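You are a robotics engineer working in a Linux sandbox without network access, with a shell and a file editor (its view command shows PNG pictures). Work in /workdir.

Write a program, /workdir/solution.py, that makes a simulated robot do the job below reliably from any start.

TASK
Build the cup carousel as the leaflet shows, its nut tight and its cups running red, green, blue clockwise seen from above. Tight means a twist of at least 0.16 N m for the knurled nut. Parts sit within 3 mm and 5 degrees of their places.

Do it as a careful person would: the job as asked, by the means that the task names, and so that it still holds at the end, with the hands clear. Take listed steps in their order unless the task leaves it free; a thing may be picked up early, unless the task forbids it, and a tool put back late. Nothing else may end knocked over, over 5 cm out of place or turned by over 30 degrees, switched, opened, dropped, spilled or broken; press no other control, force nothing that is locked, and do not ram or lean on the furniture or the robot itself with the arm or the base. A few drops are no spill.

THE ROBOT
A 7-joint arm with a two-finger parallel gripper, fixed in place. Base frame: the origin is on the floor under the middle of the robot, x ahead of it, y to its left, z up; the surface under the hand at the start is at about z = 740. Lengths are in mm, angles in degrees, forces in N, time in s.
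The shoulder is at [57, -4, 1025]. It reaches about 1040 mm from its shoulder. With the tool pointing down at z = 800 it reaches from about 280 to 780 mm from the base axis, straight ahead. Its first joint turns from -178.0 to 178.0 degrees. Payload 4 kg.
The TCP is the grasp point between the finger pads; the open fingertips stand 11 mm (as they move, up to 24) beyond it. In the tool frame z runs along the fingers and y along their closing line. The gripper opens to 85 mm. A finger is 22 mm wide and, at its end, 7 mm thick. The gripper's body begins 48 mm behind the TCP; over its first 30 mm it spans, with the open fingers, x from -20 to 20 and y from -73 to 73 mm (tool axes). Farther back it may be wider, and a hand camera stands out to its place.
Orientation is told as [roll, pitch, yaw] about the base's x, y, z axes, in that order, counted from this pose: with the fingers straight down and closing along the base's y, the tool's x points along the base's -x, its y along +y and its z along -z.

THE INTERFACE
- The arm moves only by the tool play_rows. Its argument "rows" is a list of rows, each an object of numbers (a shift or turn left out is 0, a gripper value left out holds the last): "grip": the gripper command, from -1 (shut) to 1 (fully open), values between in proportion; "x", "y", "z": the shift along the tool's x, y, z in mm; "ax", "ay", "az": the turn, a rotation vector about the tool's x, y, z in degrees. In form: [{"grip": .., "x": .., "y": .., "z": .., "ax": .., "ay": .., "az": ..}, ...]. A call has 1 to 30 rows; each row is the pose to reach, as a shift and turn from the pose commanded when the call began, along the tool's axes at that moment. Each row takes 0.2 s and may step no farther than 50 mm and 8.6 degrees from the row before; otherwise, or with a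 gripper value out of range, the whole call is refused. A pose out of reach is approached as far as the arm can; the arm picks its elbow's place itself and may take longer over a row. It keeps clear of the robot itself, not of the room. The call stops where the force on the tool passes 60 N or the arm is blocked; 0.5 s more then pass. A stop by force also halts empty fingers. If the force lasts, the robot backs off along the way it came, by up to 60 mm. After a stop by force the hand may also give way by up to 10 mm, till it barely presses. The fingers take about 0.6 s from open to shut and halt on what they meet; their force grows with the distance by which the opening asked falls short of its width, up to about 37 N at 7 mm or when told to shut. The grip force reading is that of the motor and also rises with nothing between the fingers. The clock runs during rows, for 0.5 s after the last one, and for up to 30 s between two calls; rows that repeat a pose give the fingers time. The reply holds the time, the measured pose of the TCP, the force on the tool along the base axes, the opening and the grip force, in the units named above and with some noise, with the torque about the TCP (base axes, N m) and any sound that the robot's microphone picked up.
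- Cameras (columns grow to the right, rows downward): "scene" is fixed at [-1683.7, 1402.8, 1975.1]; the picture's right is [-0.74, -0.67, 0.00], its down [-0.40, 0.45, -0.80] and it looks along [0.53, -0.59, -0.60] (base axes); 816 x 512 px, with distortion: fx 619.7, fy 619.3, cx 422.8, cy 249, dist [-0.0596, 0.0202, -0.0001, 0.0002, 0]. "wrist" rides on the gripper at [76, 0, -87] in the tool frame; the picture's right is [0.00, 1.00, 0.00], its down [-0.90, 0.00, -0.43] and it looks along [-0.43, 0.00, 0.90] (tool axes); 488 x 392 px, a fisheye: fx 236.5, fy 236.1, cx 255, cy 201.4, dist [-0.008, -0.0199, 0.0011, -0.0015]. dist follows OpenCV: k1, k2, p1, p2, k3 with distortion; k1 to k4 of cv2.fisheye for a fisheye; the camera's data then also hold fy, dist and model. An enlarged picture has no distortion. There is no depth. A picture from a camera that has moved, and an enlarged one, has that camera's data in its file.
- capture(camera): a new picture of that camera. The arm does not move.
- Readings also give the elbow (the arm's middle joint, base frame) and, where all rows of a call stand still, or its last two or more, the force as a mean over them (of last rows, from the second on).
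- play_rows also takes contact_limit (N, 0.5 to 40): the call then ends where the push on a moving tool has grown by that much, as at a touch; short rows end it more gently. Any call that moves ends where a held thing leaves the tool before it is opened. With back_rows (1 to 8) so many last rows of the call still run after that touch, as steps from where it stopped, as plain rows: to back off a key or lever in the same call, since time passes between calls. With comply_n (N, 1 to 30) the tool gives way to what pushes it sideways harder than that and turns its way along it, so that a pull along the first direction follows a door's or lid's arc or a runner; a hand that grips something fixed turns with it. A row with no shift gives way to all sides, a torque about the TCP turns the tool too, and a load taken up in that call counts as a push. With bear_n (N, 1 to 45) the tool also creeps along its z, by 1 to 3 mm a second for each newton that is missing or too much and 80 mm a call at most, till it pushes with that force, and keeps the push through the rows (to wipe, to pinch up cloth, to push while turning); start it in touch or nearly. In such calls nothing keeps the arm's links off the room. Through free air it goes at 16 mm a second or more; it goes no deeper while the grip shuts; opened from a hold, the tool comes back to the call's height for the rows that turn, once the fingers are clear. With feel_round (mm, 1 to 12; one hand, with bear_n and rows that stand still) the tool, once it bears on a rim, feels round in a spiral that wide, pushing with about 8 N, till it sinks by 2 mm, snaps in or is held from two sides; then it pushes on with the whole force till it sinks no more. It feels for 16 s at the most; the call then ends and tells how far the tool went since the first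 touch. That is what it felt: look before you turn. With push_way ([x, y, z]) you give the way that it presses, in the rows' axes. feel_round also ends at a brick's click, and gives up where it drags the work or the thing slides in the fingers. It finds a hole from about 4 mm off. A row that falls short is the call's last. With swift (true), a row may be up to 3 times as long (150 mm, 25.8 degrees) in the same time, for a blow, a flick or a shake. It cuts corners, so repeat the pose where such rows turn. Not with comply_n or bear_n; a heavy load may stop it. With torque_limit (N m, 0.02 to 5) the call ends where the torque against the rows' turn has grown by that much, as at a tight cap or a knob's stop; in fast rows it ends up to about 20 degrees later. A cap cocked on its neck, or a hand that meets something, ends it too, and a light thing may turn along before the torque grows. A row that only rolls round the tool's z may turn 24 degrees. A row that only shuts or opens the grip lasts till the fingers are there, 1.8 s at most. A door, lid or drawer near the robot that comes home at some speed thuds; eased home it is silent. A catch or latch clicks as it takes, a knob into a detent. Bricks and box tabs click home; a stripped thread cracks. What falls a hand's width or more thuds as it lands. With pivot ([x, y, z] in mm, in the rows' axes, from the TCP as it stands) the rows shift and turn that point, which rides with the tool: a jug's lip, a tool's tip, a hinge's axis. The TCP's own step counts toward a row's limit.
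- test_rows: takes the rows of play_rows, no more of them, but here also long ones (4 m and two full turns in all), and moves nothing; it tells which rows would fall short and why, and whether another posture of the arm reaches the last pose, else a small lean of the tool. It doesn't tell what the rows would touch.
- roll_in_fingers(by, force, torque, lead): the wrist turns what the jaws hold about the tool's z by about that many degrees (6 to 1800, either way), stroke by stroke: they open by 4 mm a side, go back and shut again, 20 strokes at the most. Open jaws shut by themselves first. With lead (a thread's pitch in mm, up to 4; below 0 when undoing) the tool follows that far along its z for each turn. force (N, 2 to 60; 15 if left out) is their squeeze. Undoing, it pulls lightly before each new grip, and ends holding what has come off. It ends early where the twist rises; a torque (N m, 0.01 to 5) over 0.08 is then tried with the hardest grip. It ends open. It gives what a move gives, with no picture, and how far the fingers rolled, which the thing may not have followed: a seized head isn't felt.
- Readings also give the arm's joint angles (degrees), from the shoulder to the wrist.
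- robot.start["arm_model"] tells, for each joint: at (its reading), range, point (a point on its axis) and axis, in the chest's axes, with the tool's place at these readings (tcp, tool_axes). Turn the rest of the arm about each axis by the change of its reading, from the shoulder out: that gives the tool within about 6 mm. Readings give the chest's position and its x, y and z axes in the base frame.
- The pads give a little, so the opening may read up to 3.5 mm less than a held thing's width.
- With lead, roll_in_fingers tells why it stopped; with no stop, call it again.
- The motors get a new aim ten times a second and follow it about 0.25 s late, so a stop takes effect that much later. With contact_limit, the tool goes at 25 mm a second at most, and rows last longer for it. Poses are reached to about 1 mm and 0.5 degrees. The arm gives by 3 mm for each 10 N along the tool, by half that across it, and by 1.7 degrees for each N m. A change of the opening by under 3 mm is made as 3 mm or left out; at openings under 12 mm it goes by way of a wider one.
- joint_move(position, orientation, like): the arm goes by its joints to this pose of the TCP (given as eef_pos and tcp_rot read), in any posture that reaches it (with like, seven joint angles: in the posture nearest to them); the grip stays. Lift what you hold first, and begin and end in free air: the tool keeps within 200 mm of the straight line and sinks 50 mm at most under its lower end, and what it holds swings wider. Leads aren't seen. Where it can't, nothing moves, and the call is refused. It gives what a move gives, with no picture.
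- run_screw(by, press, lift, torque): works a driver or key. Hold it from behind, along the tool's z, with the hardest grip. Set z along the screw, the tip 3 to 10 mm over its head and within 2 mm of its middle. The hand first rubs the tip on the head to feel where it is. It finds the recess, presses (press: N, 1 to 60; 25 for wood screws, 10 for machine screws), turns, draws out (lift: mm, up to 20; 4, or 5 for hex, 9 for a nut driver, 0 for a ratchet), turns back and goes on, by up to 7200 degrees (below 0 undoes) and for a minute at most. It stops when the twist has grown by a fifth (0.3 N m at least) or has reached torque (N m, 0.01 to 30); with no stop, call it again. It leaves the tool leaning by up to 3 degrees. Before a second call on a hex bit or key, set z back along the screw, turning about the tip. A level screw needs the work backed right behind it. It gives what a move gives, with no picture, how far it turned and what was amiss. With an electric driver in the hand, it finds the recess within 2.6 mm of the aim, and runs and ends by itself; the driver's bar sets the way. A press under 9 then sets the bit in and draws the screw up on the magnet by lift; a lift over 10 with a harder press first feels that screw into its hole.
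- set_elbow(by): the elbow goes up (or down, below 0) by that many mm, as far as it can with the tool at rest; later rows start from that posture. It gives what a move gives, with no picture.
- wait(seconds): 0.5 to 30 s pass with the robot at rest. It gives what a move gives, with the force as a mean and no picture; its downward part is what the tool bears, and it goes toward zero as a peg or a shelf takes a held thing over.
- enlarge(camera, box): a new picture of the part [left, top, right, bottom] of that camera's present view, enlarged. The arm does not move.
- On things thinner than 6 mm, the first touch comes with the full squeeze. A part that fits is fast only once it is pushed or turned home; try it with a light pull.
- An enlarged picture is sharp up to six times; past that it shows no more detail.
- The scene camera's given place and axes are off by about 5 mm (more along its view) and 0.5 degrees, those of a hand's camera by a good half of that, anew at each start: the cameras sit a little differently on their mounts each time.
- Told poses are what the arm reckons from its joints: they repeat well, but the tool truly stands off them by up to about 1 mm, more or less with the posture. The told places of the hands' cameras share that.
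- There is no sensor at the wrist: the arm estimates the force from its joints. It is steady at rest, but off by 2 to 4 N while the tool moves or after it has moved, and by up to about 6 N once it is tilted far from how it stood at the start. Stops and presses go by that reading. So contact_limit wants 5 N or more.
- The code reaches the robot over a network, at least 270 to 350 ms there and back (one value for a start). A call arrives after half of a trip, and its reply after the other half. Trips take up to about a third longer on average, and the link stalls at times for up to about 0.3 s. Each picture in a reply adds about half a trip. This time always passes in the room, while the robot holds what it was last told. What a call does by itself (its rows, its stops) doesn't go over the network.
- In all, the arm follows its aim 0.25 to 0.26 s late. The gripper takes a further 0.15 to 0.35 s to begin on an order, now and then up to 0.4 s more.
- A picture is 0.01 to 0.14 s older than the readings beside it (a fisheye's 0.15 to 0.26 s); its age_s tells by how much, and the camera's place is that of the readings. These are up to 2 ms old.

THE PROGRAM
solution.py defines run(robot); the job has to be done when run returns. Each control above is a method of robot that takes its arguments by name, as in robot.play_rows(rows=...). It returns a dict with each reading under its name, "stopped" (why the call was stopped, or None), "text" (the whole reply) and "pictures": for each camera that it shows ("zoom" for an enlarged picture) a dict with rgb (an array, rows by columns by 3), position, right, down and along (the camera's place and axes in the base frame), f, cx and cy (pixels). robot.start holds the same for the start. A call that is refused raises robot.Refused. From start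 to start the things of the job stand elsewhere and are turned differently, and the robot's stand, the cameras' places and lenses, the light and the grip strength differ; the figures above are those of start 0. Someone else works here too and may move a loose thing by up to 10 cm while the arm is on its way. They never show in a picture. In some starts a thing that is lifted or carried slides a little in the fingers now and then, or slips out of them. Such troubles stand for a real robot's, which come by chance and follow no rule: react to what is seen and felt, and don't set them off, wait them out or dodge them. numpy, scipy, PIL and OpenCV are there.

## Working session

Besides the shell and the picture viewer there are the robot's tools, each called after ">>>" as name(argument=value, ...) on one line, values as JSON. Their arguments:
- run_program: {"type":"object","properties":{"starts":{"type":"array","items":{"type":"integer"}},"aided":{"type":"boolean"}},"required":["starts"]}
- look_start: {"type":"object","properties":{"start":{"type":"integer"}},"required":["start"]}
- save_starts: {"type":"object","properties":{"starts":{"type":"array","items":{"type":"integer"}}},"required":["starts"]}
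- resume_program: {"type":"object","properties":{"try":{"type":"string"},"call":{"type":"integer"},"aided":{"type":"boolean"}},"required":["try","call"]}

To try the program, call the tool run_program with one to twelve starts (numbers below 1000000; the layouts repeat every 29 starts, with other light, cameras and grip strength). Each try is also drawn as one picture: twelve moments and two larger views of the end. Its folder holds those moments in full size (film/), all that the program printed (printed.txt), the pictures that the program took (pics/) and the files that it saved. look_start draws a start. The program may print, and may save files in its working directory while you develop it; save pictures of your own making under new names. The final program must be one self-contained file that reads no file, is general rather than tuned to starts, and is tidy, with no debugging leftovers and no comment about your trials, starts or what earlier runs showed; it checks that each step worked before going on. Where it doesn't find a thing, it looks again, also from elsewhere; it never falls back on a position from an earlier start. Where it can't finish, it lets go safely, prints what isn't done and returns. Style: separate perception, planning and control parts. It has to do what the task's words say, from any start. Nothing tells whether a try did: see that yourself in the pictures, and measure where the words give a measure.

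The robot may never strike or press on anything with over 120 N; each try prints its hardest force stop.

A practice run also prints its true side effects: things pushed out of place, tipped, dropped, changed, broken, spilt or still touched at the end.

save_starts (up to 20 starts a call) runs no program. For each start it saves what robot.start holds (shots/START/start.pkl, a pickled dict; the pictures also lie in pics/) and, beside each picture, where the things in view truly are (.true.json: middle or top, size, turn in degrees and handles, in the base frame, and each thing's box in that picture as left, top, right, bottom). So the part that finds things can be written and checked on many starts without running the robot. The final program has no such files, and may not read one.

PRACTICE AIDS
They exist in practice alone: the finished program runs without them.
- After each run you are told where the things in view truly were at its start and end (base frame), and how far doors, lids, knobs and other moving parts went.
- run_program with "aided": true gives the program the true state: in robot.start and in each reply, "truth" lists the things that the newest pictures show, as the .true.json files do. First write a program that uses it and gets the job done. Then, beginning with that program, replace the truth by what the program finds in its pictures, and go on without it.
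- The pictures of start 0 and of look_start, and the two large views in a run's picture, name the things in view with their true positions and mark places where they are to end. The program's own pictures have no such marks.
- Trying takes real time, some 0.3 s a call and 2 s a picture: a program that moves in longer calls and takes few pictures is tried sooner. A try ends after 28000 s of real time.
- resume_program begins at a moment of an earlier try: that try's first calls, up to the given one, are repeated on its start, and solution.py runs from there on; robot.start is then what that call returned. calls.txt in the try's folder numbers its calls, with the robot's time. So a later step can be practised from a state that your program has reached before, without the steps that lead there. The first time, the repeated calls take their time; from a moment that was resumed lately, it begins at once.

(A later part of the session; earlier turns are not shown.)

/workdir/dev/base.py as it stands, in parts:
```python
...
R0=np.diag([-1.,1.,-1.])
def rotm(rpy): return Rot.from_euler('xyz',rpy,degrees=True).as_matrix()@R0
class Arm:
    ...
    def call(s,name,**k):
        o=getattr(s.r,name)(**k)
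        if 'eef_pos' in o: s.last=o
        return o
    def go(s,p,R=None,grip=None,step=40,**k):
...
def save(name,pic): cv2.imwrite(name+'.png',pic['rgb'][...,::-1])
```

```bash
cd /workdir; ls -R runs/003_start0; cat runs/003_start0/calls.txt; python3 -c "
import cv2,numpy as np
d='runs/003_start0/'
a=[cv2.imread(d+n+'.png') for n in ['z1','z2']]
cv2.imwrite('/tmp/a.png',cv2.resize(np.hstack(a),None,fx=1.6,fy=1.6,interpolation=cv2.INTER_CUBIC))
a=[cv2.imread(d+n+'.png') for n in ['z_leaf','z_parts']]
cv2.imwrite('/tmp/b.png',np.vstack(a))
"
```

```text
runs/003_start0:
calls.txt
film
film.png
pics
printed.txt
solution.py
w1.png
w2.png
z1.png
z2.png
z_leaf.png
z_parts.png

runs/003_start0/film:
00_0s.png
01_0s.png
02_0s.png
03_5s.png
04_5s.png
05_5s.png
06_5s.png
07_5s.png
08_5s.png
09_9s.png
10_9s.png
11_9s.png

runs/003_start0/pics:
000_scene.json
000_scene.png
000_wrist.json
000_wrist.png
001_zoom.json
001_zoom.png
002_zoom.json
002_zoom.png
006_wrist.json
006_wrist.png
007_zoom.json
007_zoom.png
009_wrist.json
009_wrist.png
010_zoom.json
010_zoom.png
1 0.3 s enlarge
2 0.9 s enlarge
3 3.5 s play_rows
4 5.1 s play_rows
5 5.5 s capture
6 6.1 s enlarge
7 7.6 s play_rows
8 7.9 s capture
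9 8.5 s enlarge
```

View /tmp/a.png

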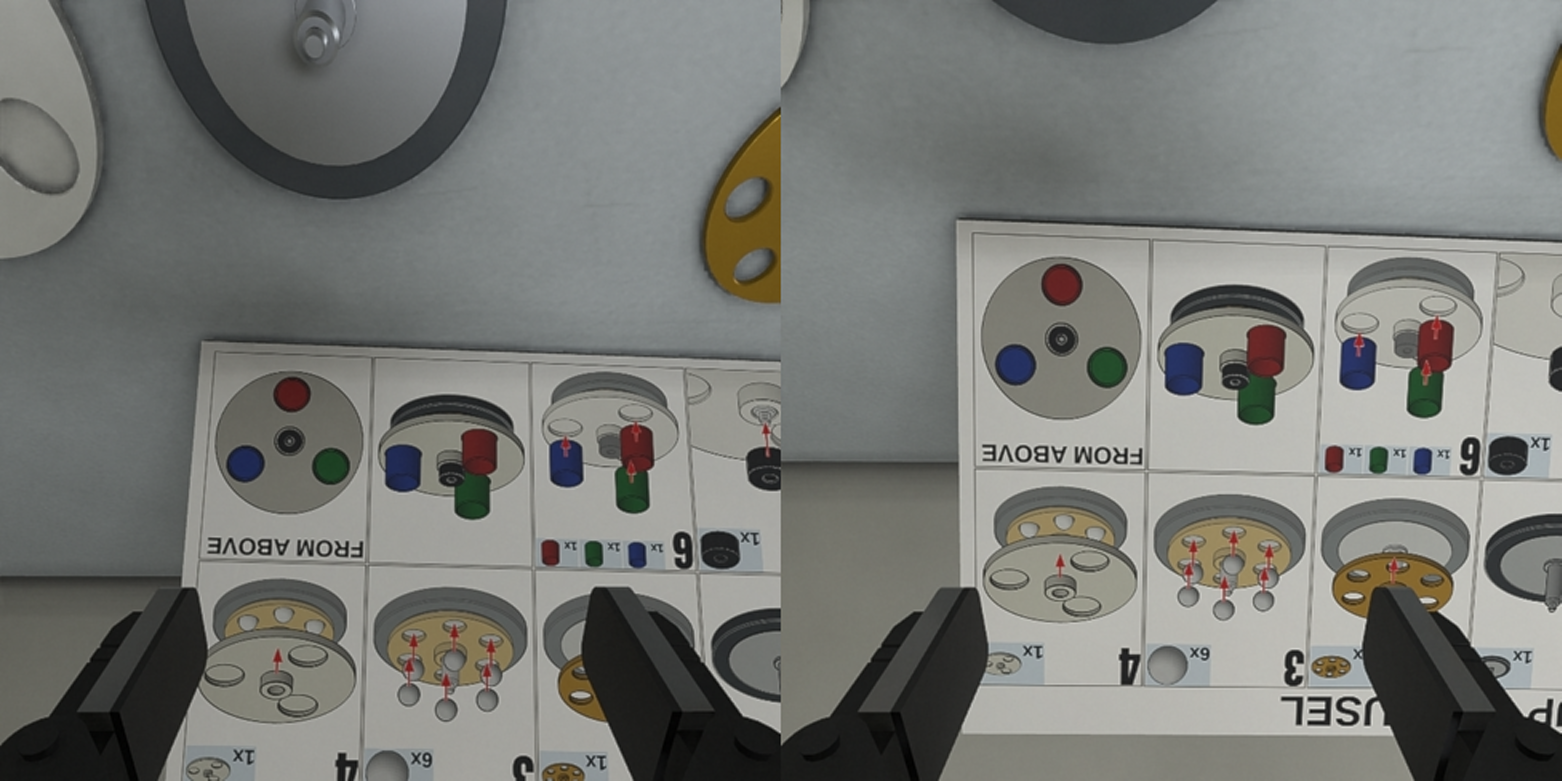

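View /workdir/runs/003_start0/film.png

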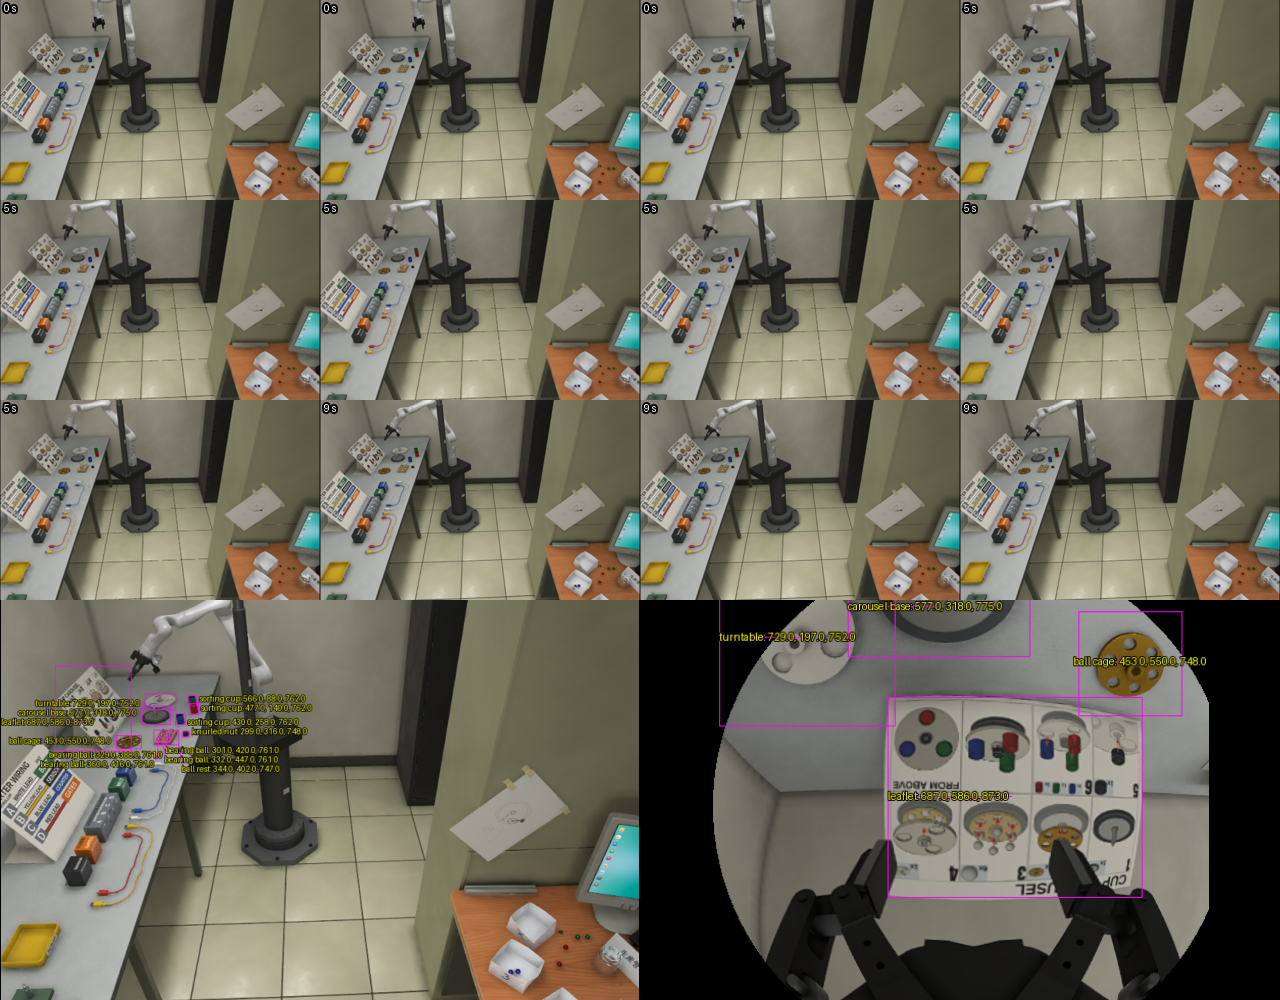

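```bash
cd /workdir; cat >> dev/base.py <<'E'
import pickle
def proj(pic,P):
    P=np.atleast_2d(P)-pic['position']
    x=P@pic['right'];y=P@pic['down'];z=P@pic['along']
    if pic.get('model')=='fisheye':
        r=np.hypot(x,y)+1e-9;t=np.arctan2(r,z);k=pic['dist']
        td=t*(1+k[0]*t**2+k[1]*t**4+k[2]*t**6+k[3]*t**8)
        return np.c_[pic['cx']+pic['f']*td*x/r,pic['cy']+pic['fy']*td*y/r]
    x=x/z;y=y/z
    if pic.get('model')=='radial':
        k=pic['dist'];r2=x*x+y*y;s=1+k[0]*r2+k[1]*r2*r2+k[4]*r2**3
        x,y=x*s+2*k[2]*x*y+k[3]*(r2+2*x*x),y*s+k[2]*(r2+2*y*y)+2*k[3]*x*y
    return np.c_[pic['cx']+pic['f']*x,pic['cy']+pic.get('fy',pic['f'])*y]
def dump(name,o,cam):
    pickle.dump(dict(o['pictures'][cam],tcp=o.get('eef_pos'),rot=o.get('tcp_rot'),truth=o.get('truth')),open(name+'.pkl','wb')); save(name,o['pictures'][cam])
E
cat dev/base.py > solution.py; cat >> solution.py <<'E'
def run(robot):
    a=Arm(robot)
    T={}
    for t in robot.start['truth']: T.setdefault(t['name'],[]).append(np.array(t['centre']))
    def shot(name,c,r):
        o=robot.capture(camera='wrist'); w=o['pictures']['wrist']
        uv=proj(w,c)[0]; h=r/np.linalg.norm(c-w['position'])*w['f']
        o=robot.enlarge(camera='wrist',box=[max(0,uv[0]-h),max(0,uv[1]-h),min(488,uv[0]+h),min(392,uv[1]+h)]); dump(name,o,'zoom')
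    a.go([560,330,1000],rotm([0,0,90]))
    for name,r in [('carousel base',85),('turntable',95),('ball cage',70),('knurled nut',25),('sorting cup',40),('bearing ball',70)]:
        c=T[name][0] if name!='bearing ball' else np.mean(T[name],0)
        for k,(pitch,dist) in enumerate([(25.5,210),(-25,210)]):
            R=rotm([0,pitch,90])
            al=R@np.array([-0.43,0,0.9])
            p=c-al*dist-R@np.array([76,0,-87])
            p=p+R@np.array([-20,0,0])
            o=a.go(p,R); print(name,k,p.round(),o['eef_pos'],o['joint angles'],o['stopped'])
            shot(name.split()[-1]+str(k),c,r)
        a.go(a.p+[0,0,80],rotm([0,0,90]))
    a.go([500,400,1000],rotm([0,0,45]))
    a.go([520,480,960],rotm([0,-40,45]))
    shot('leaf',np.array([570,660,800.]),90)
E
```

```text
(no output)
```

>>> run_program(starts=[0], aided=true)

```text
start 0: the program ran to its end; ended at 52 s after 47 calls; force stops 0; side effects: none; picture: runs/004_start0/film.png
truly, at the start (base frame, mm): carousel base middle [577.0, 318.0, 775.0], turned -132.0 degrees; ball cage middle [453.0, 550.0, 748.0], turned -44.0 degrees; bearing ball middle [301.0, 420.0, 761.0], turned -49.0 degrees; bearing ball middle [329.0, 388.0, 761.0], turned -49.0 degrees; bearing ball middle [356.0, 357.0, 761.0], turned -49.0 degrees; bearing ball middle [332.0, 447.0, 761.0], turned -49.0 degrees; bearing ball middle [360.0, 416.0, 761.0], turned -49.0 degrees; bearing ball middle [388.0, 384.0, 761.0], turned -49.0 degrees; turntable middle [729.0, 197.0, 752.0], turned -48.0 degrees; sorting cup middle [477.0, 140.0, 762.0], turned 80.0 degrees; sorting cup middle [566.0, 88.0, 762.0], turned 165.0 degrees; sorting cup middle [430.0, 258.0, 762.0], turned -156.0 degrees;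 knurled nut middle [299.0, 316.0, 748.0], turned 38.0 degrees
truly, at the end (base frame, mm): carousel base middle [577.0, 318.0, 775.0], turned -132.0 degrees; ball cage middle [453.0, 550.0, 748.0], turned -44.0 degrees; bearing ball middle [301.0, 420.0, 761.0], turned -49.0 degrees; bearing ball middle [329.0, 388.0, 761.0], turned -49.0 degrees; bearing ball middle [332.0, 447.0, 761.0], turned -49.0 degrees; bearing ball middle [360.0, 416.0, 761.0], turned -49.0 degrees; turntable middle [729.0, 197.0, 752.0], turned -48.0 degrees; sorting cup middle [477.0, 140.0, 762.0], turned 80.0 degrees; sorting cup middle [566.0, 88.0, 762.0], turned 165.0 degrees; sorting cup middle [430.0, 258.0, 762.0], turned -156.0 degrees; knurled nut middle [299.0, 316.0, 748.0], turned 38.0 degrees; leaflet middle [687.0, 586.0, 873.0], turned -47.0 degrees; ball rest middle [344.0, 402.0, 747.0], turned -49.0 degrees; white plug middle [158.0, 568.0, 747.0], turned -45.0 degrees
carousel base 0 [577. 367. 865.] [553.3, 246.6, 996.7] [0.1, 72.4, -112.3, 64.9, 82.8, 117.2, 175.3] None
carousel base 1 [577. 280. 870.] [553.6, 248.6, 987.9] [-0.4, 75.0, -115.6, 67.4, 85.3, 117.4, 175.3] None
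turntable 0 [729. 246. 842.] [553.5, 248.7, 986.7] [-0.4, 75.0, -115.4, 67.5, 85.2, 117.3, 175.3] None
turntable 1 [729. 159. 847.] [554.2, 248.1, 984.7] [-0.6, 75.2, -115.3, 67.6, 85.2, 117.1, 175.3] None
ball cage 0 [453. 599. 838.] [534.0, 308.9, 959.2] [9.2, 76.1, -110.9, 63.3, 87.6, 117.7, 175.2] None
ball cage 1 [453. 512. 843.] [459.1, 495.0, 852.8] [11.9, 87.3, -104.8, 80.8, 91.3, 82.2, 175.3] None
knurled nut 0 [299. 365. 838.] [298.6, 364.5, 837.9] [31.9, 73.1, -79.0, 80.6, 62.8, 106.2, 159.6] None
knurled nut 1 [299. 278. 843.] [298.9, 278.0, 842.7] [-16.3, 78.2, -101.5, 133.5, 86.0, 68.2, 149.2] None
sorting cup 0 [477. 189. 852.] [449.3, 202.4, 862.0] [2.6, 79.0, -95.9, 90.1, 77.2, 117.5, 175.5] None
sorting cup 1 [477. 102. 857.] [453.6, 177.6, 860.1] [-7.3, 85.4, -108.7, 99.6, 81.9, 117.4, 175.2] None
bearing ball 0 [344. 451. 851.] [343.9, 451.1, 851.5] [43.0, 78.4, -82.8, 51.5, 74.4, 117.3, 175.6] None
bearing ball 1 [344. 364. 856.] [343.5, 363.3, 855.9] [-6.0, 79.6, -100.4, 118.1, 86.6, 70.9, 155.0] None
```

```bash
cd /workdir; cat > /tmp/m.py <<'E'
import pickle,json,cv2,numpy as np
for i in range(29):
    s=pickle.load(open(f'shots/{i}/start.pkl','rb'))
    t=json.load(open(f'shots/{i}/pics/000_scene.true.json'))['things']+json.load(open(f'shots/{i}/pics/000_wrist.true.json'))['things']
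    seen={}
    for x in t: seen[(x['name'],tuple(x['centre']))]=x
    sh=np.array(s['arm_model']['point'][0][:2])+s['chest position'][:2]
    out=[]
    for (n,c),x in seen.items():
        if n=='bearing ball' or 'plug' in n: continue
        d=np.array(c[:2])-sh
        out.append('%s %d@%d'%(n.split()[-1][:4],np.hypot(*d),np.degrees(np.arctan2(d[1],d[0]))))
    print(i,sh.round(),s['chest position'][2],set(x['foot_top_z'][0] for x in t),' | '.join(out), s['pictures']['scene']['position'].round(), round(s['pictures']['scene']['f']), round(s['pictures']['wrist']['f']))
sz={}
for i in range(29):
    for x in json.load(open(f'shots/{i}/pics/000_scene.true.json'))['things']+json.load(open(f'shots/{i}/pics/000_wrist.true.json'))['things']:
        sz.setdefault(x['name'],set()).add(tuple(x['size']))
print(sz)
E
python3 /tmp/m.py; grep -o "'name': 'leaflet[^}]*" -r runs/004_start0/printed.txt | head -1; python3 -c "
import pickle
print([t for t in pickle.load(open('runs/004_start0/leaf.pkl','rb'))['truth'] if t['name'] in ('leaflet','ball rest')])
import cv2,numpy as np
d='runs/004_start0/'
a=[cv2.resize(cv2.imread(d+n+'.png'),(488,488)) for n in ['cage1','nut0','nut1','ball0','ball1','leaf']]
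cv2.imwrite('/tmp/a.png',np.vstack([np.hstack(a[:3]),np.hstack(a[3:])]))
"
```

```text
0 [60.  0.] 1024.8 {740.0, 751.0} base 607@31 | cage 675@54 | turn 697@16 | cup 439@18 | cup 513@9 | cup 451@34 | nut 396@52 [-1684.  1403.  1975.] 620 236
1 [60. -0.] 1024.8 {740.0, 751.0} base 583@31 | cage 636@52 | turn 706@14 | cup 561@1 | cup 436@31 | cup 457@68 | nut 451@18 | rest 387@46 [-2410.  1196.  1868.] 660 236
2 [60. -0.] 1024.9 {740.0, 751.0} base 598@-11 | cage 794@-2 | turn 472@-45 | cup 427@-16 | cup 499@-2 | cup 723@16 | nut 682@-25 [1704. 1912. 2180.] 612 236
3 [60. -0.] 1024.8 {740.0, 751.0} base 639@33 | cage 731@58 | turn 873@19 | cup 559@14 | cup 469@37 | cup 669@45 | nut 555@22 | rest 560@58 [-2092.  1283.  1444.] 660 236
4 [60. -0.] 1024.8 {740.0, 751.0} base 701@52 | cage 730@65 | turn 628@30 | cup 517@58 | cup 469@30 | cup 430@57 | nut 693@42 | rest 604@73 [-1511.  1387.  1802.] 475 236
5 [60. -0.] 1024.8 {740.0, 751.0} base 693@39 | cage 771@52 | turn 787@20 | cup 591@10 | cup 540@28 | cup 727@66 | nut 529@34 | rest 601@58 [-1284.  1089.  2080.] 436 236
6 [60.  0.] 1024.7 {740.0, 751.0} base 640@38 | cage 654@56 | turn 627@19 | cup 447@17 | cup 790@6 | cup 568@63 | nut 517@6 | rest 410@54 [ -38. -908. 2238.] 660 236
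7 [60.  0.] 1024.7 {740.0, 751.0} base 566@34 | cage 782@50 | turn 810@24 | cup 716@36 | cup 715@12 | cup 556@61 | nut 619@14 | rest 643@55 [-1760.  1003.  1509.] 474 236
8 [60.  0.] 1024.7 {740.0, 751.0} base 530@28 | cage 804@34 | turn 581@3 | cup 662@-11 | cup 511@-10 | cup 957@41 | nut 458@10 | rest 657@43 [-1292.  2409.  1235.] 660 236
9 [60. -0.] 1024.9 {740.0, 751.0} base 643@37 | cage 676@53 | turn 687@20 | cup 555@16 | cup 457@23 | cup 520@33 | nut 603@6 | rest 475@57 [-2026.  1315.  1433.] 660 236
10 [60.  0.] 1024.6 {740.0, 751.0} base 638@40 | cage 774@61 | turn 704@19 | cup 490@44 | cup 522@28 | cup 705@75 | nut 516@66 | rest 620@61 [-2381.   511.  1221.] 660 236
11 [60.  0.] 1024.7 {740.0, 751.0} base 591@14 | cage 452@6 | turn 791@0 | cup 693@26 | cup 616@-9 | cup 613@40 | nut 677@-14 [-2436.   626.  1890.] 652 236
12 [60.  0.] 1024.9 {740.0, 751.0} base 699@48 | cage 795@74 | turn 675@23 | cup 469@49 | cup 497@25 | cup 533@62 | nut 576@38 | rest 656@63 [-2033.   776.  1183.] 539 236
13 [60.  0.] 1024.8 {740.0, 751.0} base 663@35 | cage 695@57 | turn 732@16 | cup 543@18 | cup 663@4 | cup 779@72 | nut 462@25 | rest 500@62 [-1982.   754.  1177.] 577 236
14 [60.  0.] 1024.9 {740.0, 751.0} base 690@45 | cage 790@64 | turn 765@15 | cup 611@7 | cup 521@30 | cup 683@74 | nut 710@26 | rest 530@62 [-1889.  1046.  1174.] 568 236
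15 [60.  0.] 1024.8 {740.0, 751.0} base 729@42 | cage 788@63 | turn 712@25 | cup 536@30 | cup 672@11 | cup 642@72 | nut 603@44 | rest 505@50 [-1848.  2021.  1897.] 660 236
16 [60.  0.] 1024.7 {740.0, 751.0} base 555@36 | cage 654@55 | turn 672@13 | cup 547@5 | cup 478@12 | cup 737@64 | nut 590@-1 | rest 394@42 [-2011.  1291.  1522.] 660 236
17 [60.  0.] 1024.9 {740.0, 751.0} base 553@44 | cage 716@63 | turn 639@19 | cup 416@33 | cup 488@13 | cup 729@75 | nut 723@40 | rest 530@67 [-1245.  1359.  2006.] 467 236
18 [60.  0.] 1024.8 {740.0, 751.0} base 610@30 | cage 663@60 | turn 754@7 | cup 566@8 | cup 513@14 | cup 410@54 | nut 517@0 | rest 416@35 [ 474. -499. 2319.] 660 236
19 [60. -0.] 1024.9 {740.0, 751.0} base 613@49 | cage 726@68 | turn 654@31 | cup 528@18 | cup 724@44 | cup 494@61 | nut 517@29 [-2445.   588.  1244.] 660 236
20 [60. -0.] 1024.8 {740.0, 751.0} base 498@33 | cage 673@44 | turn 753@14 | cup 628@32 | cup 543@7 | cup 783@56 | nut 671@24 | rest 529@55 [-2108.  1181.  1365.] 660 236
21 [60. -0.] 1024.8 {740.0, 751.0} base 554@36 | cage 653@57 | turn 646@14 | cup 413@25 | cup 470@8 | cup 361@52 | nut 548@0 [-1834.   810.  1564.] 424 236
22 [60. -0.] 1024.7 {740.0, 751.0} base 634@45 | cage 641@65 | turn 657@15 | cup 678@0 | cup 588@27 | cup 498@67 | nut 465@37 [-1829.  1035.  1420.] 531 236
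23 [60. -0.] 1024.8 {740.0, 751.0} base 654@43 | cage 709@63 | turn 674@24 | cup 556@5 | cup 433@33 | cup 807@76 | nut 462@40 | rest 498@66 [-2134.  1199.  1586.] 639 236
24 [60.  0.] 1025.0 {740.0, 751.0} base 587@42 | cage 694@58 | turn 706@23 | cup 607@8 | cup 455@33 | cup 804@66 | nut 402@53 | rest 565@66 [-2292.  1068.  1225.] 660 236
25 [60.  0.] 1024.9 {740.0, 751.0} base 695@42 | cage 789@58 | turn 748@25 | cup 562@29 | cup 536@44 | cup 849@67 | nut 530@52 | rest 633@61 [-1964.   762.  1242.] 494 236
26 [60.  0.] 1024.7 {740.0, 751.0} base 603@39 | cage 712@59 | turn 728@20 | cup 483@28 | cup 511@13 | cup 732@71 | nut 716@48 | rest 450@51 [-2269.   912.  1358.] 660 236
27 [60. -0.] 1024.7 {740.0, 751.0} base 666@42 | cage 485@42 | turn 692@24 | cup 554@16 | cup 539@25 | cup 532@68 | nut 780@51 | rest 669@62 [-1882.  1010.  1194.] 582 236
28 [60.  0.] 1024.7 {740.0, 751.0} base 649@43 | cage 706@59 | turn 707@21 | cup 541@31 | cup 465@39 | cup 504@49 | nut 421@54 [-2223.  1137.  1379.] 660 236
{'carousel base': {(143.0, 144.0, 70.0)}, 'ball cage': {(118.0, 118.0, 16.0)}, 'bearing ball': {(20.0, 20.0, 20.0)}, 'turntable': {(168.0, 168.0, 24.0)}, 'sorting cup': {(40.0, 40.0, 45.0)}, 'knurled nut': {(30.0, 29.0, 16.0)}, 'ball rest': {(128.0, 84.0, 14.0)}, 'white plug': {(16.0, 14.0, 38.0)}, 'blue plug': {(16.0, 14.0, 41.0)}}
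[{'name': 'leaflet', 'centre': [687.0, 586.0, 873.0], 'size': [420.0, 193.0, 265.0], 'yaw': -47.0, 'tilt': 0, 'foot_top_z': [740.0, 1005.0]}, {'name': 'ball rest', 'centre': [344.0, 402.0, 747.0], 'size': [128.0, 84.0, 14.0], 'yaw': -49.0, 'tilt': 0, 'foot_top_z': [740.0, 754.0]}]
```

View /tmp/a.png

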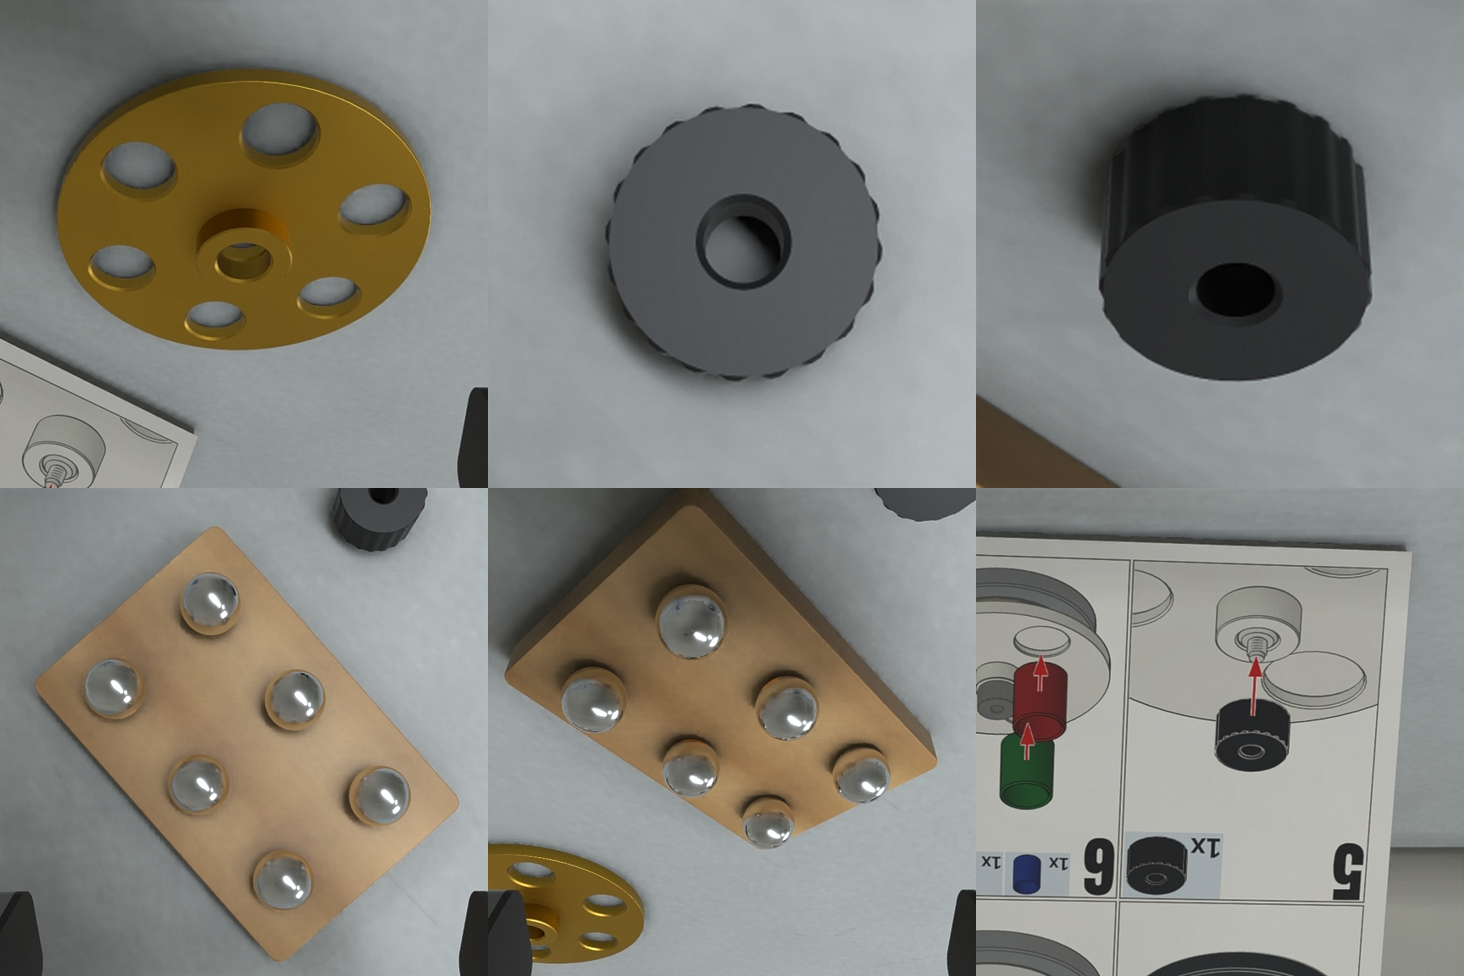

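```bash
cd /workdir; cat >> dev/base.py <<'E'
SH=np.array([60.,0.])
def az(p): return np.degrees(np.arctan2(p[1]-SH[1],p[0]-SH[0]))
def ori(head,tilt=0,spin=0):
    "tool leaning outward along heading; camera on outer side"
    return Rot.from_euler('z',head+180,degrees=True).as_matrix()@Rot.from_euler('y',tilt,degrees=True).as_matrix()@R0@Rot.from_euler('z',spin,degrees=True).as_matrix()
def rpy(R): return Rot.from_matrix(R@R0).as_euler('xyz',degrees=True)
E
cat dev/base.py > solution.py; cat >> solution.py <<'E'
def run(robot):
    a=Arm(robot)
    T={}
    for t in robot.start['truth']: T.setdefault(t['name'],[]).append(np.array(t['centre']))
    def shot(name,c,r):
        o=robot.capture(camera='wrist'); w=o['pictures']['wrist']; dump(name+'_w',o,'wrist')
        uv=proj(w,c)[0]; h=r/np.linalg.norm(c-w['position'])*w['f']
        o=robot.enlarge(camera='wrist',box=[max(0,uv[0]-h),max(0,uv[1]-h),min(488,uv[0]+h),min(392,uv[1]+h)]); dump(name,o,'zoom')
    p=np.array([480,300,1080.])
    o=a.call('joint_move',position=list(p),orientation=list(rpy(ori(az(p),25))),like=[az(p),15,0,90,0,50,0]); print(o['text'])
    shot('over',np.array([500,320,740.]),300)
    for name,r in [('carousel base',85),('turntable',95),('ball cage',70),('sorting cup',40)]:
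        c=T[name][0]
        for k,(tilt,dist) in enumerate([(25.5,230),(70,230)]):
            R=ori(az(c),tilt)
            al=R@np.array([-0.43,0,0.9])
            p=c-al*dist-R@np.array([76,0,-87])
            p=p+R@np.array([-20,0,0])
            if k: p[2]=max(p[2],835)
            o=a.go(p,R); print(name,k,p.round(),o['eef_pos'],o['joint angles'],o['stopped'])
            shot(name.split()[-1]+str(k),c,r)
            if name=='carousel base': shot('stud'+str(k),c+[0,0,10],35)
        a.go(a.p+[0,0,80])
E
```

```text
(no output)
```

>>> run_program(starts=[0], aided=true)

```text
start 0: the program ran to its end; ended at 50 s after 35 calls; force stops 0; side effects: none; picture: runs/005_start0/film.png
truly, at the start (base frame, mm): carousel base middle [577.0, 318.0, 775.0], turned -132.0 degrees; ball cage middle [453.0, 550.0, 748.0], turned -44.0 degrees; bearing ball middle [301.0, 420.0, 761.0], turned -49.0 degrees; bearing ball middle [329.0, 388.0, 761.0], turned -49.0 degrees; bearing ball middle [356.0, 357.0, 761.0], turned -49.0 degrees; bearing ball middle [332.0, 447.0, 761.0], turned -49.0 degrees; bearing ball middle [360.0, 416.0, 761.0], turned -49.0 degrees; bearing ball middle [388.0, 384.0, 761.0], turned -49.0 degrees; turntable middle [729.0, 197.0, 752.0], turned -48.0 degrees; sorting cup middle [477.0, 140.0, 762.0], turned 80.0 degrees; sorting cup middle [566.0, 88.0, 762.0], turned 165.0 degrees; sorting cup middle [430.0, 258.0, 762.0], turned -156.0 degrees; knurled nut middle [299.0, 316.0, 748.0], turned 38.0 degrees
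truly, at the end (base frame, mm): carousel base middle [577.0, 318.0, 775.0], turned -132.0 degrees; ball cage middle [453.0, 550.0, 748.0], turned -44.0 degrees; bearing ball middle [301.0, 420.0, 761.0], turned -49.0 degrees; bearing ball middle [329.0, 388.0, 761.0], turned -49.0 degrees; bearing ball middle [356.0, 357.0, 761.0], turned -49.0 degrees; bearing ball middle [332.0, 447.0, 761.0], turned -49.0 degrees; bearing ball middle [360.0, 416.0, 761.0], turned -49.0 degrees; bearing ball middle [388.0, 384.0, 761.0], turned -49.0 degrees; turntable middle [729.0, 197.0, 752.0], turned -48.0 degrees; sorting cup middle [477.0, 140.0, 762.0], turned 80.0 degrees; sorting cup middle [566.0, 88.0, 762.0], turned 165.0 degrees; sorting cup middle [430.0, 258.0, 762.0], turned -156.0 degrees; knurled nut middle [299.0, 316.0, 748.0], turned 38.0 degrees; ball rest middle [344.0, 402.0, 747.0], turned -49.0 degrees
clock: 8.1
eef_pos: [479.8, 300.4, 1079.8]
tcp_rot: [-0.1, 25.0, -144.6]
contact_force: [0.1, 1.3, -0.2]
ft_torque: [-0.16, -0.02, -0.13]
finger_gap: 85.3
finger_force: 0.0
joint angles: [31.3, 11.3, -5.0, 93.0, 1.5, 50.8, -1.3]
elbow: [133.0, 38.0, 1438.0]
chest position: [-0.1, 0.1, 1024.8]
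chest axes: [[1.0, 0.0, 0.0], [0.0, 1.0, 0.0], [0.0, 0.0, 1.0]]
carousel base 0 [535. 292. 885.] [535.8, 292.1, 884.5] [31.0, 29.6, -0.6, 106.5, 1.0, 18.6, -0.6] None
carousel base 1 [482. 259. 835.] [492.7, 266.7, 846.3] [19.5, 49.9, -15.9, 145.0, -4.6, -74.3, 12.8] None
turntable 0 [682. 183. 862.] [682.9, 183.2, 861.8] [23.4, 41.0, 11.9, 89.4, -18.9, 25.8, 15.7] None
turntable 1 [622. 165. 835.] [620.4, 165.8, 834.5] [4.0, 59.9, -16.2, 133.2, -1.2, -81.8, 14.7] None
ball cage 0 [424. 510. 858.] [424.2, 510.3, 857.9] [70.8, 40.5, 25.7, 95.0, -38.8, 25.9, 32.0] None
ball cage 1 [388. 459. 835.] [388.7, 458.4, 835.1] [28.5, 66.8, -33.1, 136.3, -0.3, -86.2, 31.5] None
sorting cup 0 [431. 124. 872.] [432.0, 125.4, 871.9] [23.6, 15.6, 6.4, 136.9, -45.5, 3.0, 46.0] None
sorting cup 1 [371. 104. 835.] [422.1, 120.8, 865.7] [-25.2, 29.1, -57.4, 145.0, -57.2, -30.8, 58.9] None
```

```bash
cd /workdir; cat > dev/mont.py <<'E'
import sys,cv2,numpy as np
out,cols,size=sys.argv[1],int(sys.argv[2]),int(sys.argv[3])
a=[]
for f in sys.argv[4:]:
    im=cv2.imread(f); s=size/max(im.shape[:2]); im=cv2.resize(im,None,fx=s,fy=s,interpolation=cv2.INTER_AREA if s<1 else cv2.INTER_CUBIC)
    c=np.zeros((size,size,3),np.uint8); c[:min(size,im.shape[0]),:min(size,im.shape[1])]=im[:size,:size]
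    cv2.putText(c,'/'.join(f.split('/')[-2:])[-34:-4],(3,14),0,0.45,(0,255,255),1); a.append(c)
while len(a)%cols: a.append(a[0]*0)
cv2.imwrite(out,np.vstack([np.hstack(a[i:i+cols]) for i in range(0,len(a),cols)]))
E
d=runs/005_start0; python3 dev/mont.py /tmp/a.png 3 488 $d/{base0,base1,stud1,turntable0,turntable1,cage0,cage1,cup0,cup1}.png
```

```text
(no output)
```

View /tmp/a.png

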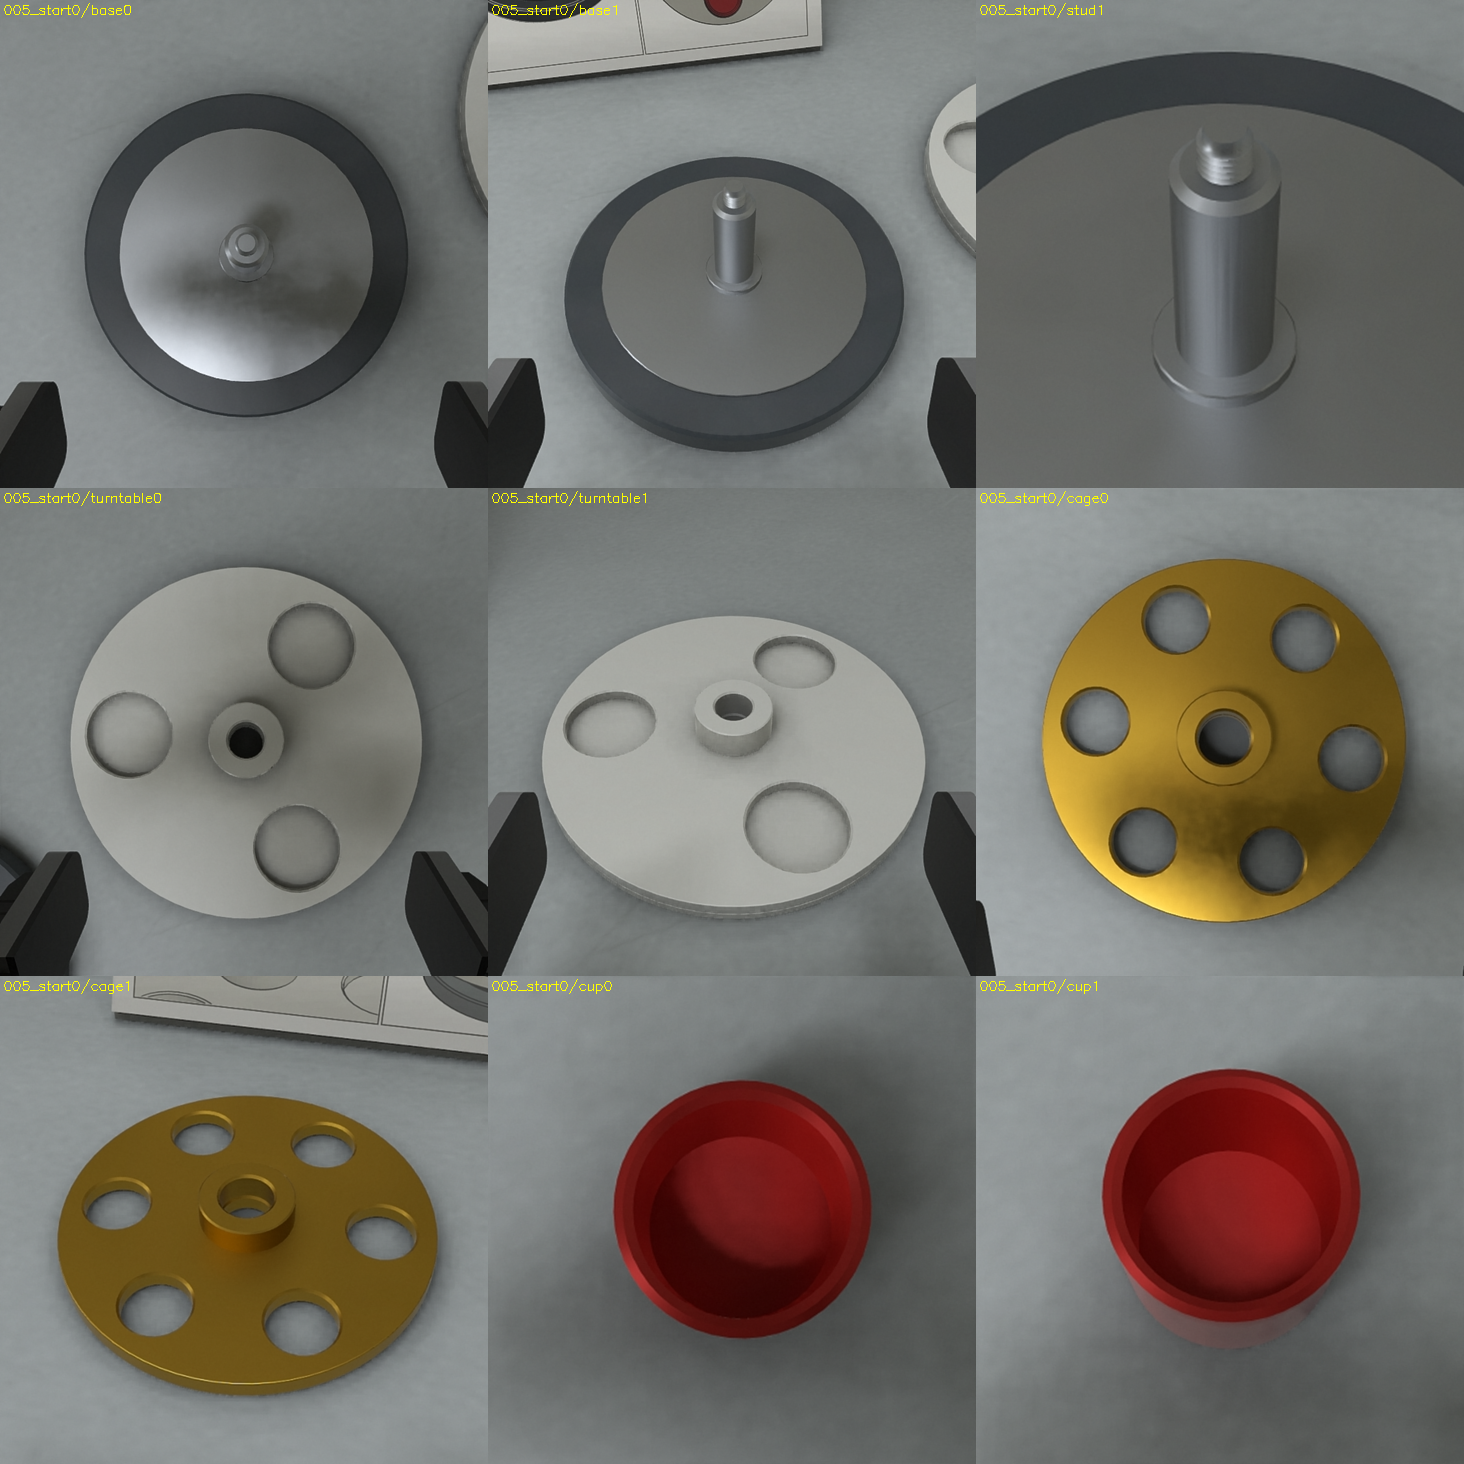

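```bash
cd /workdir; cat >> dev/base.py <<'E'
def settle(a,p,R,grip=None):
    a.go(p,R,grip=grip)
    for _ in range(2):
        o=a.call('wait',seconds=0.5)
        break
    return o
def aim(c,R,dist,back=20):
    return c-R@np.array([-0.43,0,0.9])*dist-R@np.array([76+back,0,-87])
def shot(robot,name,c,r):
    o=robot.capture(camera='wrist'); w=o['pictures']['wrist']
    uv=proj(w,c)[0]; h=r/np.linalg.norm(c-w['position'])*w['f']
    o=robot.enlarge(camera='wrist',box=[max(0,uv[0]-h),max(0,uv[1]-h),min(488,uv[0]+h),min(392,uv[1]+h)]); dump(name,o,'zoom')
E
cat dev/base.py > solution.py; cat >> solution.py <<'E'
def run(robot):
    a=Arm(robot)
    T={}
    for t in robot.start['truth']: T.setdefault(t['name'],[]).append(np.array(t['centre']))
    p=np.array([480,300,1080.])
    o=a.call('joint_move',position=list(p),orientation=list(rpy(ori(az(p),25))),like=[az(p),15,0,90,0,50,0])
    c=T['carousel base'][0]*[1,1,0]+[0,0,755]
    k=0
    for z in (880,960):
      for spin in ((0,-80,-160,80,160) if z==880 else (160,80,0,-80,-160)):
        R=ori(az(c),0,spin)
        if k==3: a.go(a.p,ori(az(c),0,0))
        o=settle(a,[c[0]-25,c[1]-15,z],R); print(k,o['eef_pos'],o['tcp_rot'],o['joint angles'],o['stopped'])
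        shot(robot,'cal%d'%k,c,85); k+=1
    a.go(a.p,ori(az(c),0,0))
    for name,r in [('carousel base',85),('turntable',95),('ball cage',70),('sorting cup',40),('knurled nut',25),('bearing ball',70)]:
        c=T[name][0] if name!='bearing ball' else np.mean(T[name],0)
        for k,(tilt,dist) in enumerate([(25.5,230),(0,210),(-20,210),(60,230)]):
            if k==3 and name in('sorting cup','knurled nut','bearing ball'): continue
            if k==2 and name in('turntable','ball cage'): continue
            R=ori(az(c),tilt)
            p=aim(c,R,dist)
            p[2]=max(p[2],850)
            o=settle(a,p,R); print(name,k,p.round(),o['eef_pos'],o['joint angles'],o['stopped'])
            shot(robot,name.split()[-1]+str(k),c,r)
            if name=='carousel base': shot(robot,'stud'+str(k),c+[0,0,10],35)
            if name in('turntable','ball cage'): shot(robot,name.split()[-1]+'hub'+str(k),c+[0,0,5],30)
        a.go(a.p+[0,0,80],ori(az(c),20))
E
```

```text
(no output)
```

>>> run_program(starts=[0], aided=true)

```text
start 0: the program ran to its end; ended at 201 s after 145 calls; force stops 0; side effects: none; picture: runs/006_start0/film.png
truly, at the start (base frame, mm): carousel base middle [577.0, 318.0, 775.0], turned -132.0 degrees; ball cage middle [453.0, 550.0, 748.0], turned -44.0 degrees; bearing ball middle [301.0, 420.0, 761.0], turned -49.0 degrees; bearing ball middle [329.0, 388.0, 761.0], turned -49.0 degrees; bearing ball middle [356.0, 357.0, 761.0], turned -49.0 degrees; bearing ball middle [332.0, 447.0, 761.0], turned -49.0 degrees; bearing ball middle [360.0, 416.0, 761.0], turned -49.0 degrees; bearing ball middle [388.0, 384.0, 761.0], turned -49.0 degrees; turntable middle [729.0, 197.0, 752.0], turned -48.0 degrees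; sorting cup middle [477.0, 140.0, 762.0], turned 80.0 degrees; sorting cup middle [566.0, 88.0, 762.0], turned 165.0 degrees; sorting cup middle [430.0, 258.0, 762.0], turned -156.0 degrees; knurled nut middle [299.0, 316.0, 748.0], turned 38.0 degrees
truly, at the end (base frame, mm): carousel base middle [577.0, 318.0, 775.0], turned -132.0 degrees; ball cage middle [453.0, 550.0, 748.0], turned -44.0 degrees; bearing ball middle [301.0, 420.0, 761.0], turned -49.0 degrees; bearing ball middle [329.0, 388.0, 761.0], turned -49.0 degrees; bearing ball middle [356.0, 357.0, 761.0], turned -49.0 degrees; bearing ball middle [332.0, 447.0, 761.0], turned -49.0 degrees; bearing ball middle [360.0, 416.0, 761.0], turned -49.0 degrees; bearing ball middle [388.0, 384.0, 761.0], turned -49.0 degrees; turntable middle [729.0, 197.0, 752.0], turned -48.0 degrees; sorting cup middle [522.0, 52.0, 762.0], turned 80.0 degrees; sorting cup middle [566.0, 88.0, 762.0], turned 165.0 degrees; sorting cup middle [430.0, 258.0, 762.0], turned -156.0 degrees; knurled nut middle [299.0, 316.0, 748.0], turned 38.0 degrees; ball rest middle [344.0, 402.0, 747.0], turned -49.0 degrees; white plug middle [158.0, 568.0, 747.0], turned -45.0 degrees; blue plug middle [124.0, 605.0, 747.0], turned -45.0 degrees
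50.3, 47.7, 37.8, 72.7, -29.3, 68.8, -139.9] None
5 [552.0, 302.7, 959.4] [0.1, 0.1, 51.6] [49.8, 43.8, 39.2, 64.5, -26.4, 80.2, -142.8] None
6 [551.5, 303.5, 959.9] [0.3, 0.0, 131.3] [42.2, 41.4, 22.0, 63.7, -14.6, 77.8, -70.7] None
7 [552.5, 302.8, 960.2] [-0.1, 0.0, -148.3] [32.7, 40.4, 2.6, 63.6, -1.8, 76.1, 1.4] None
8 [551.7, 302.9, 960.5] [0.3, 0.0, -68.4] [24.4, 41.1, -14.8, 63.6, 10.0, 76.1, 73.5] None
9 [552.6, 302.8, 960.1] [0.1, -0.1, 11.7] [16.1, 44.5, -33.6, 62.7, 23.3, 78.8, 145.5] None
carousel base 0 [535. 292. 885.] [535.1, 291.6, 884.5] [32.4, 29.4, 1.6, 106.9, -3.6, 18.2, 3.6] None
carousel base 1 [572. 315. 877.] [571.9, 315.5, 876.8] [33.0, 47.6, 3.3, 65.2, -2.9, 67.1, 2.0] None
carousel base 2 [602. 333. 873.] [597.3, 329.8, 873.7] [31.8, 75.7, 4.3, 6.7, -3.8, 114.4, 0.5] None
carousel base 3 [490. 264. 850.] [489.4, 265.0, 848.8] [-1.0, 60.8, -46.4, 144.9, -15.0, -79.2, 40.1] None
turntable 0 [682. 183. 862.] [680.8, 184.2, 861.5] [-9.5, 50.4, -46.8, 88.1, -119.0, -39.5, 135.2] None
turntable 1 [724. 195. 854.] [724.7, 194.6, 853.7] [6.2, 70.1, -48.5, 32.2, -135.1, -87.3, 166.3] None
turntable 3 [631. 168. 850.] [630.1, 167.5, 849.1] [-19.4, 62.4, -51.9, 128.5, -18.9, -63.9, 50.3] None
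ball cage 0 [424. 510. 858.] [424.5, 508.9, 857.3] [26.9, 48.6, -47.0, 93.5, -115.5, -37.0, 130.3] None
ball cage 1 [450. 545. 850.] [449.9, 545.8, 850.6] [40.7, 67.8, -51.6, 42.1, -132.9, -84.1, 161.8] None
ball cage 3 [393. 467. 850.] [393.1, 466.8, 850.0] [16.9, 63.9, -54.9, 132.2, -19.7, -67.8, 51.9] None
sorting cup 0 [431. 124. 872.] [431.6, 123.8, 872.7] [-5.1, 18.1, -28.5, 136.0, -103.7, -9.7, 104.3] None
sorting cup 1 [472. 138. 864.] [472.7, 138.2, 863.9] [-14.1, 40.2, -50.9, 103.0, -142.5, -55.2, 145.9] None
sorting cup 2 [505. 149. 860.] [504.4, 149.8, 860.5] [-3.8, 55.8, -47.5, 73.4, -147.9, -86.0, 154.6] None
knurled nut 0 [269. 277. 858.] [268.5, 276.2, 856.9] [22.5, 18.7, -37.1, 144.4, -66.7, -13.5, 66.4] None
knurled nut 1 [296. 311. 850.] [295.8, 312.1, 850.4] [18.9, 36.7, -49.7, 112.3, -142.5, -48.4, 144.0] None
knurled nut 2 [317. 340. 850.] [317.1, 339.2, 850.0] [27.7, 52.0, -47.1, 84.8, -149.1, -78.8, 152.2] None
bearing ball 0 [316. 362. 871.] [315.4, 362.5, 870.2] [29.5, 24.4, -32.2, 127.5, -112.1, -14.3, 114.0] None
bearing ball 1 [341. 397. 863.] [341.7, 396.6, 862.6] [24.5, 46.3, -52.0, 92.8, -139.5, -61.2, 146.4] None
bearing ball 2 [361. 426. 859.] [361.6, 426.4, 859.2] [36.5, 62.1, -48.4, 58.4, -144.6, -93.7, 157.9] None
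```

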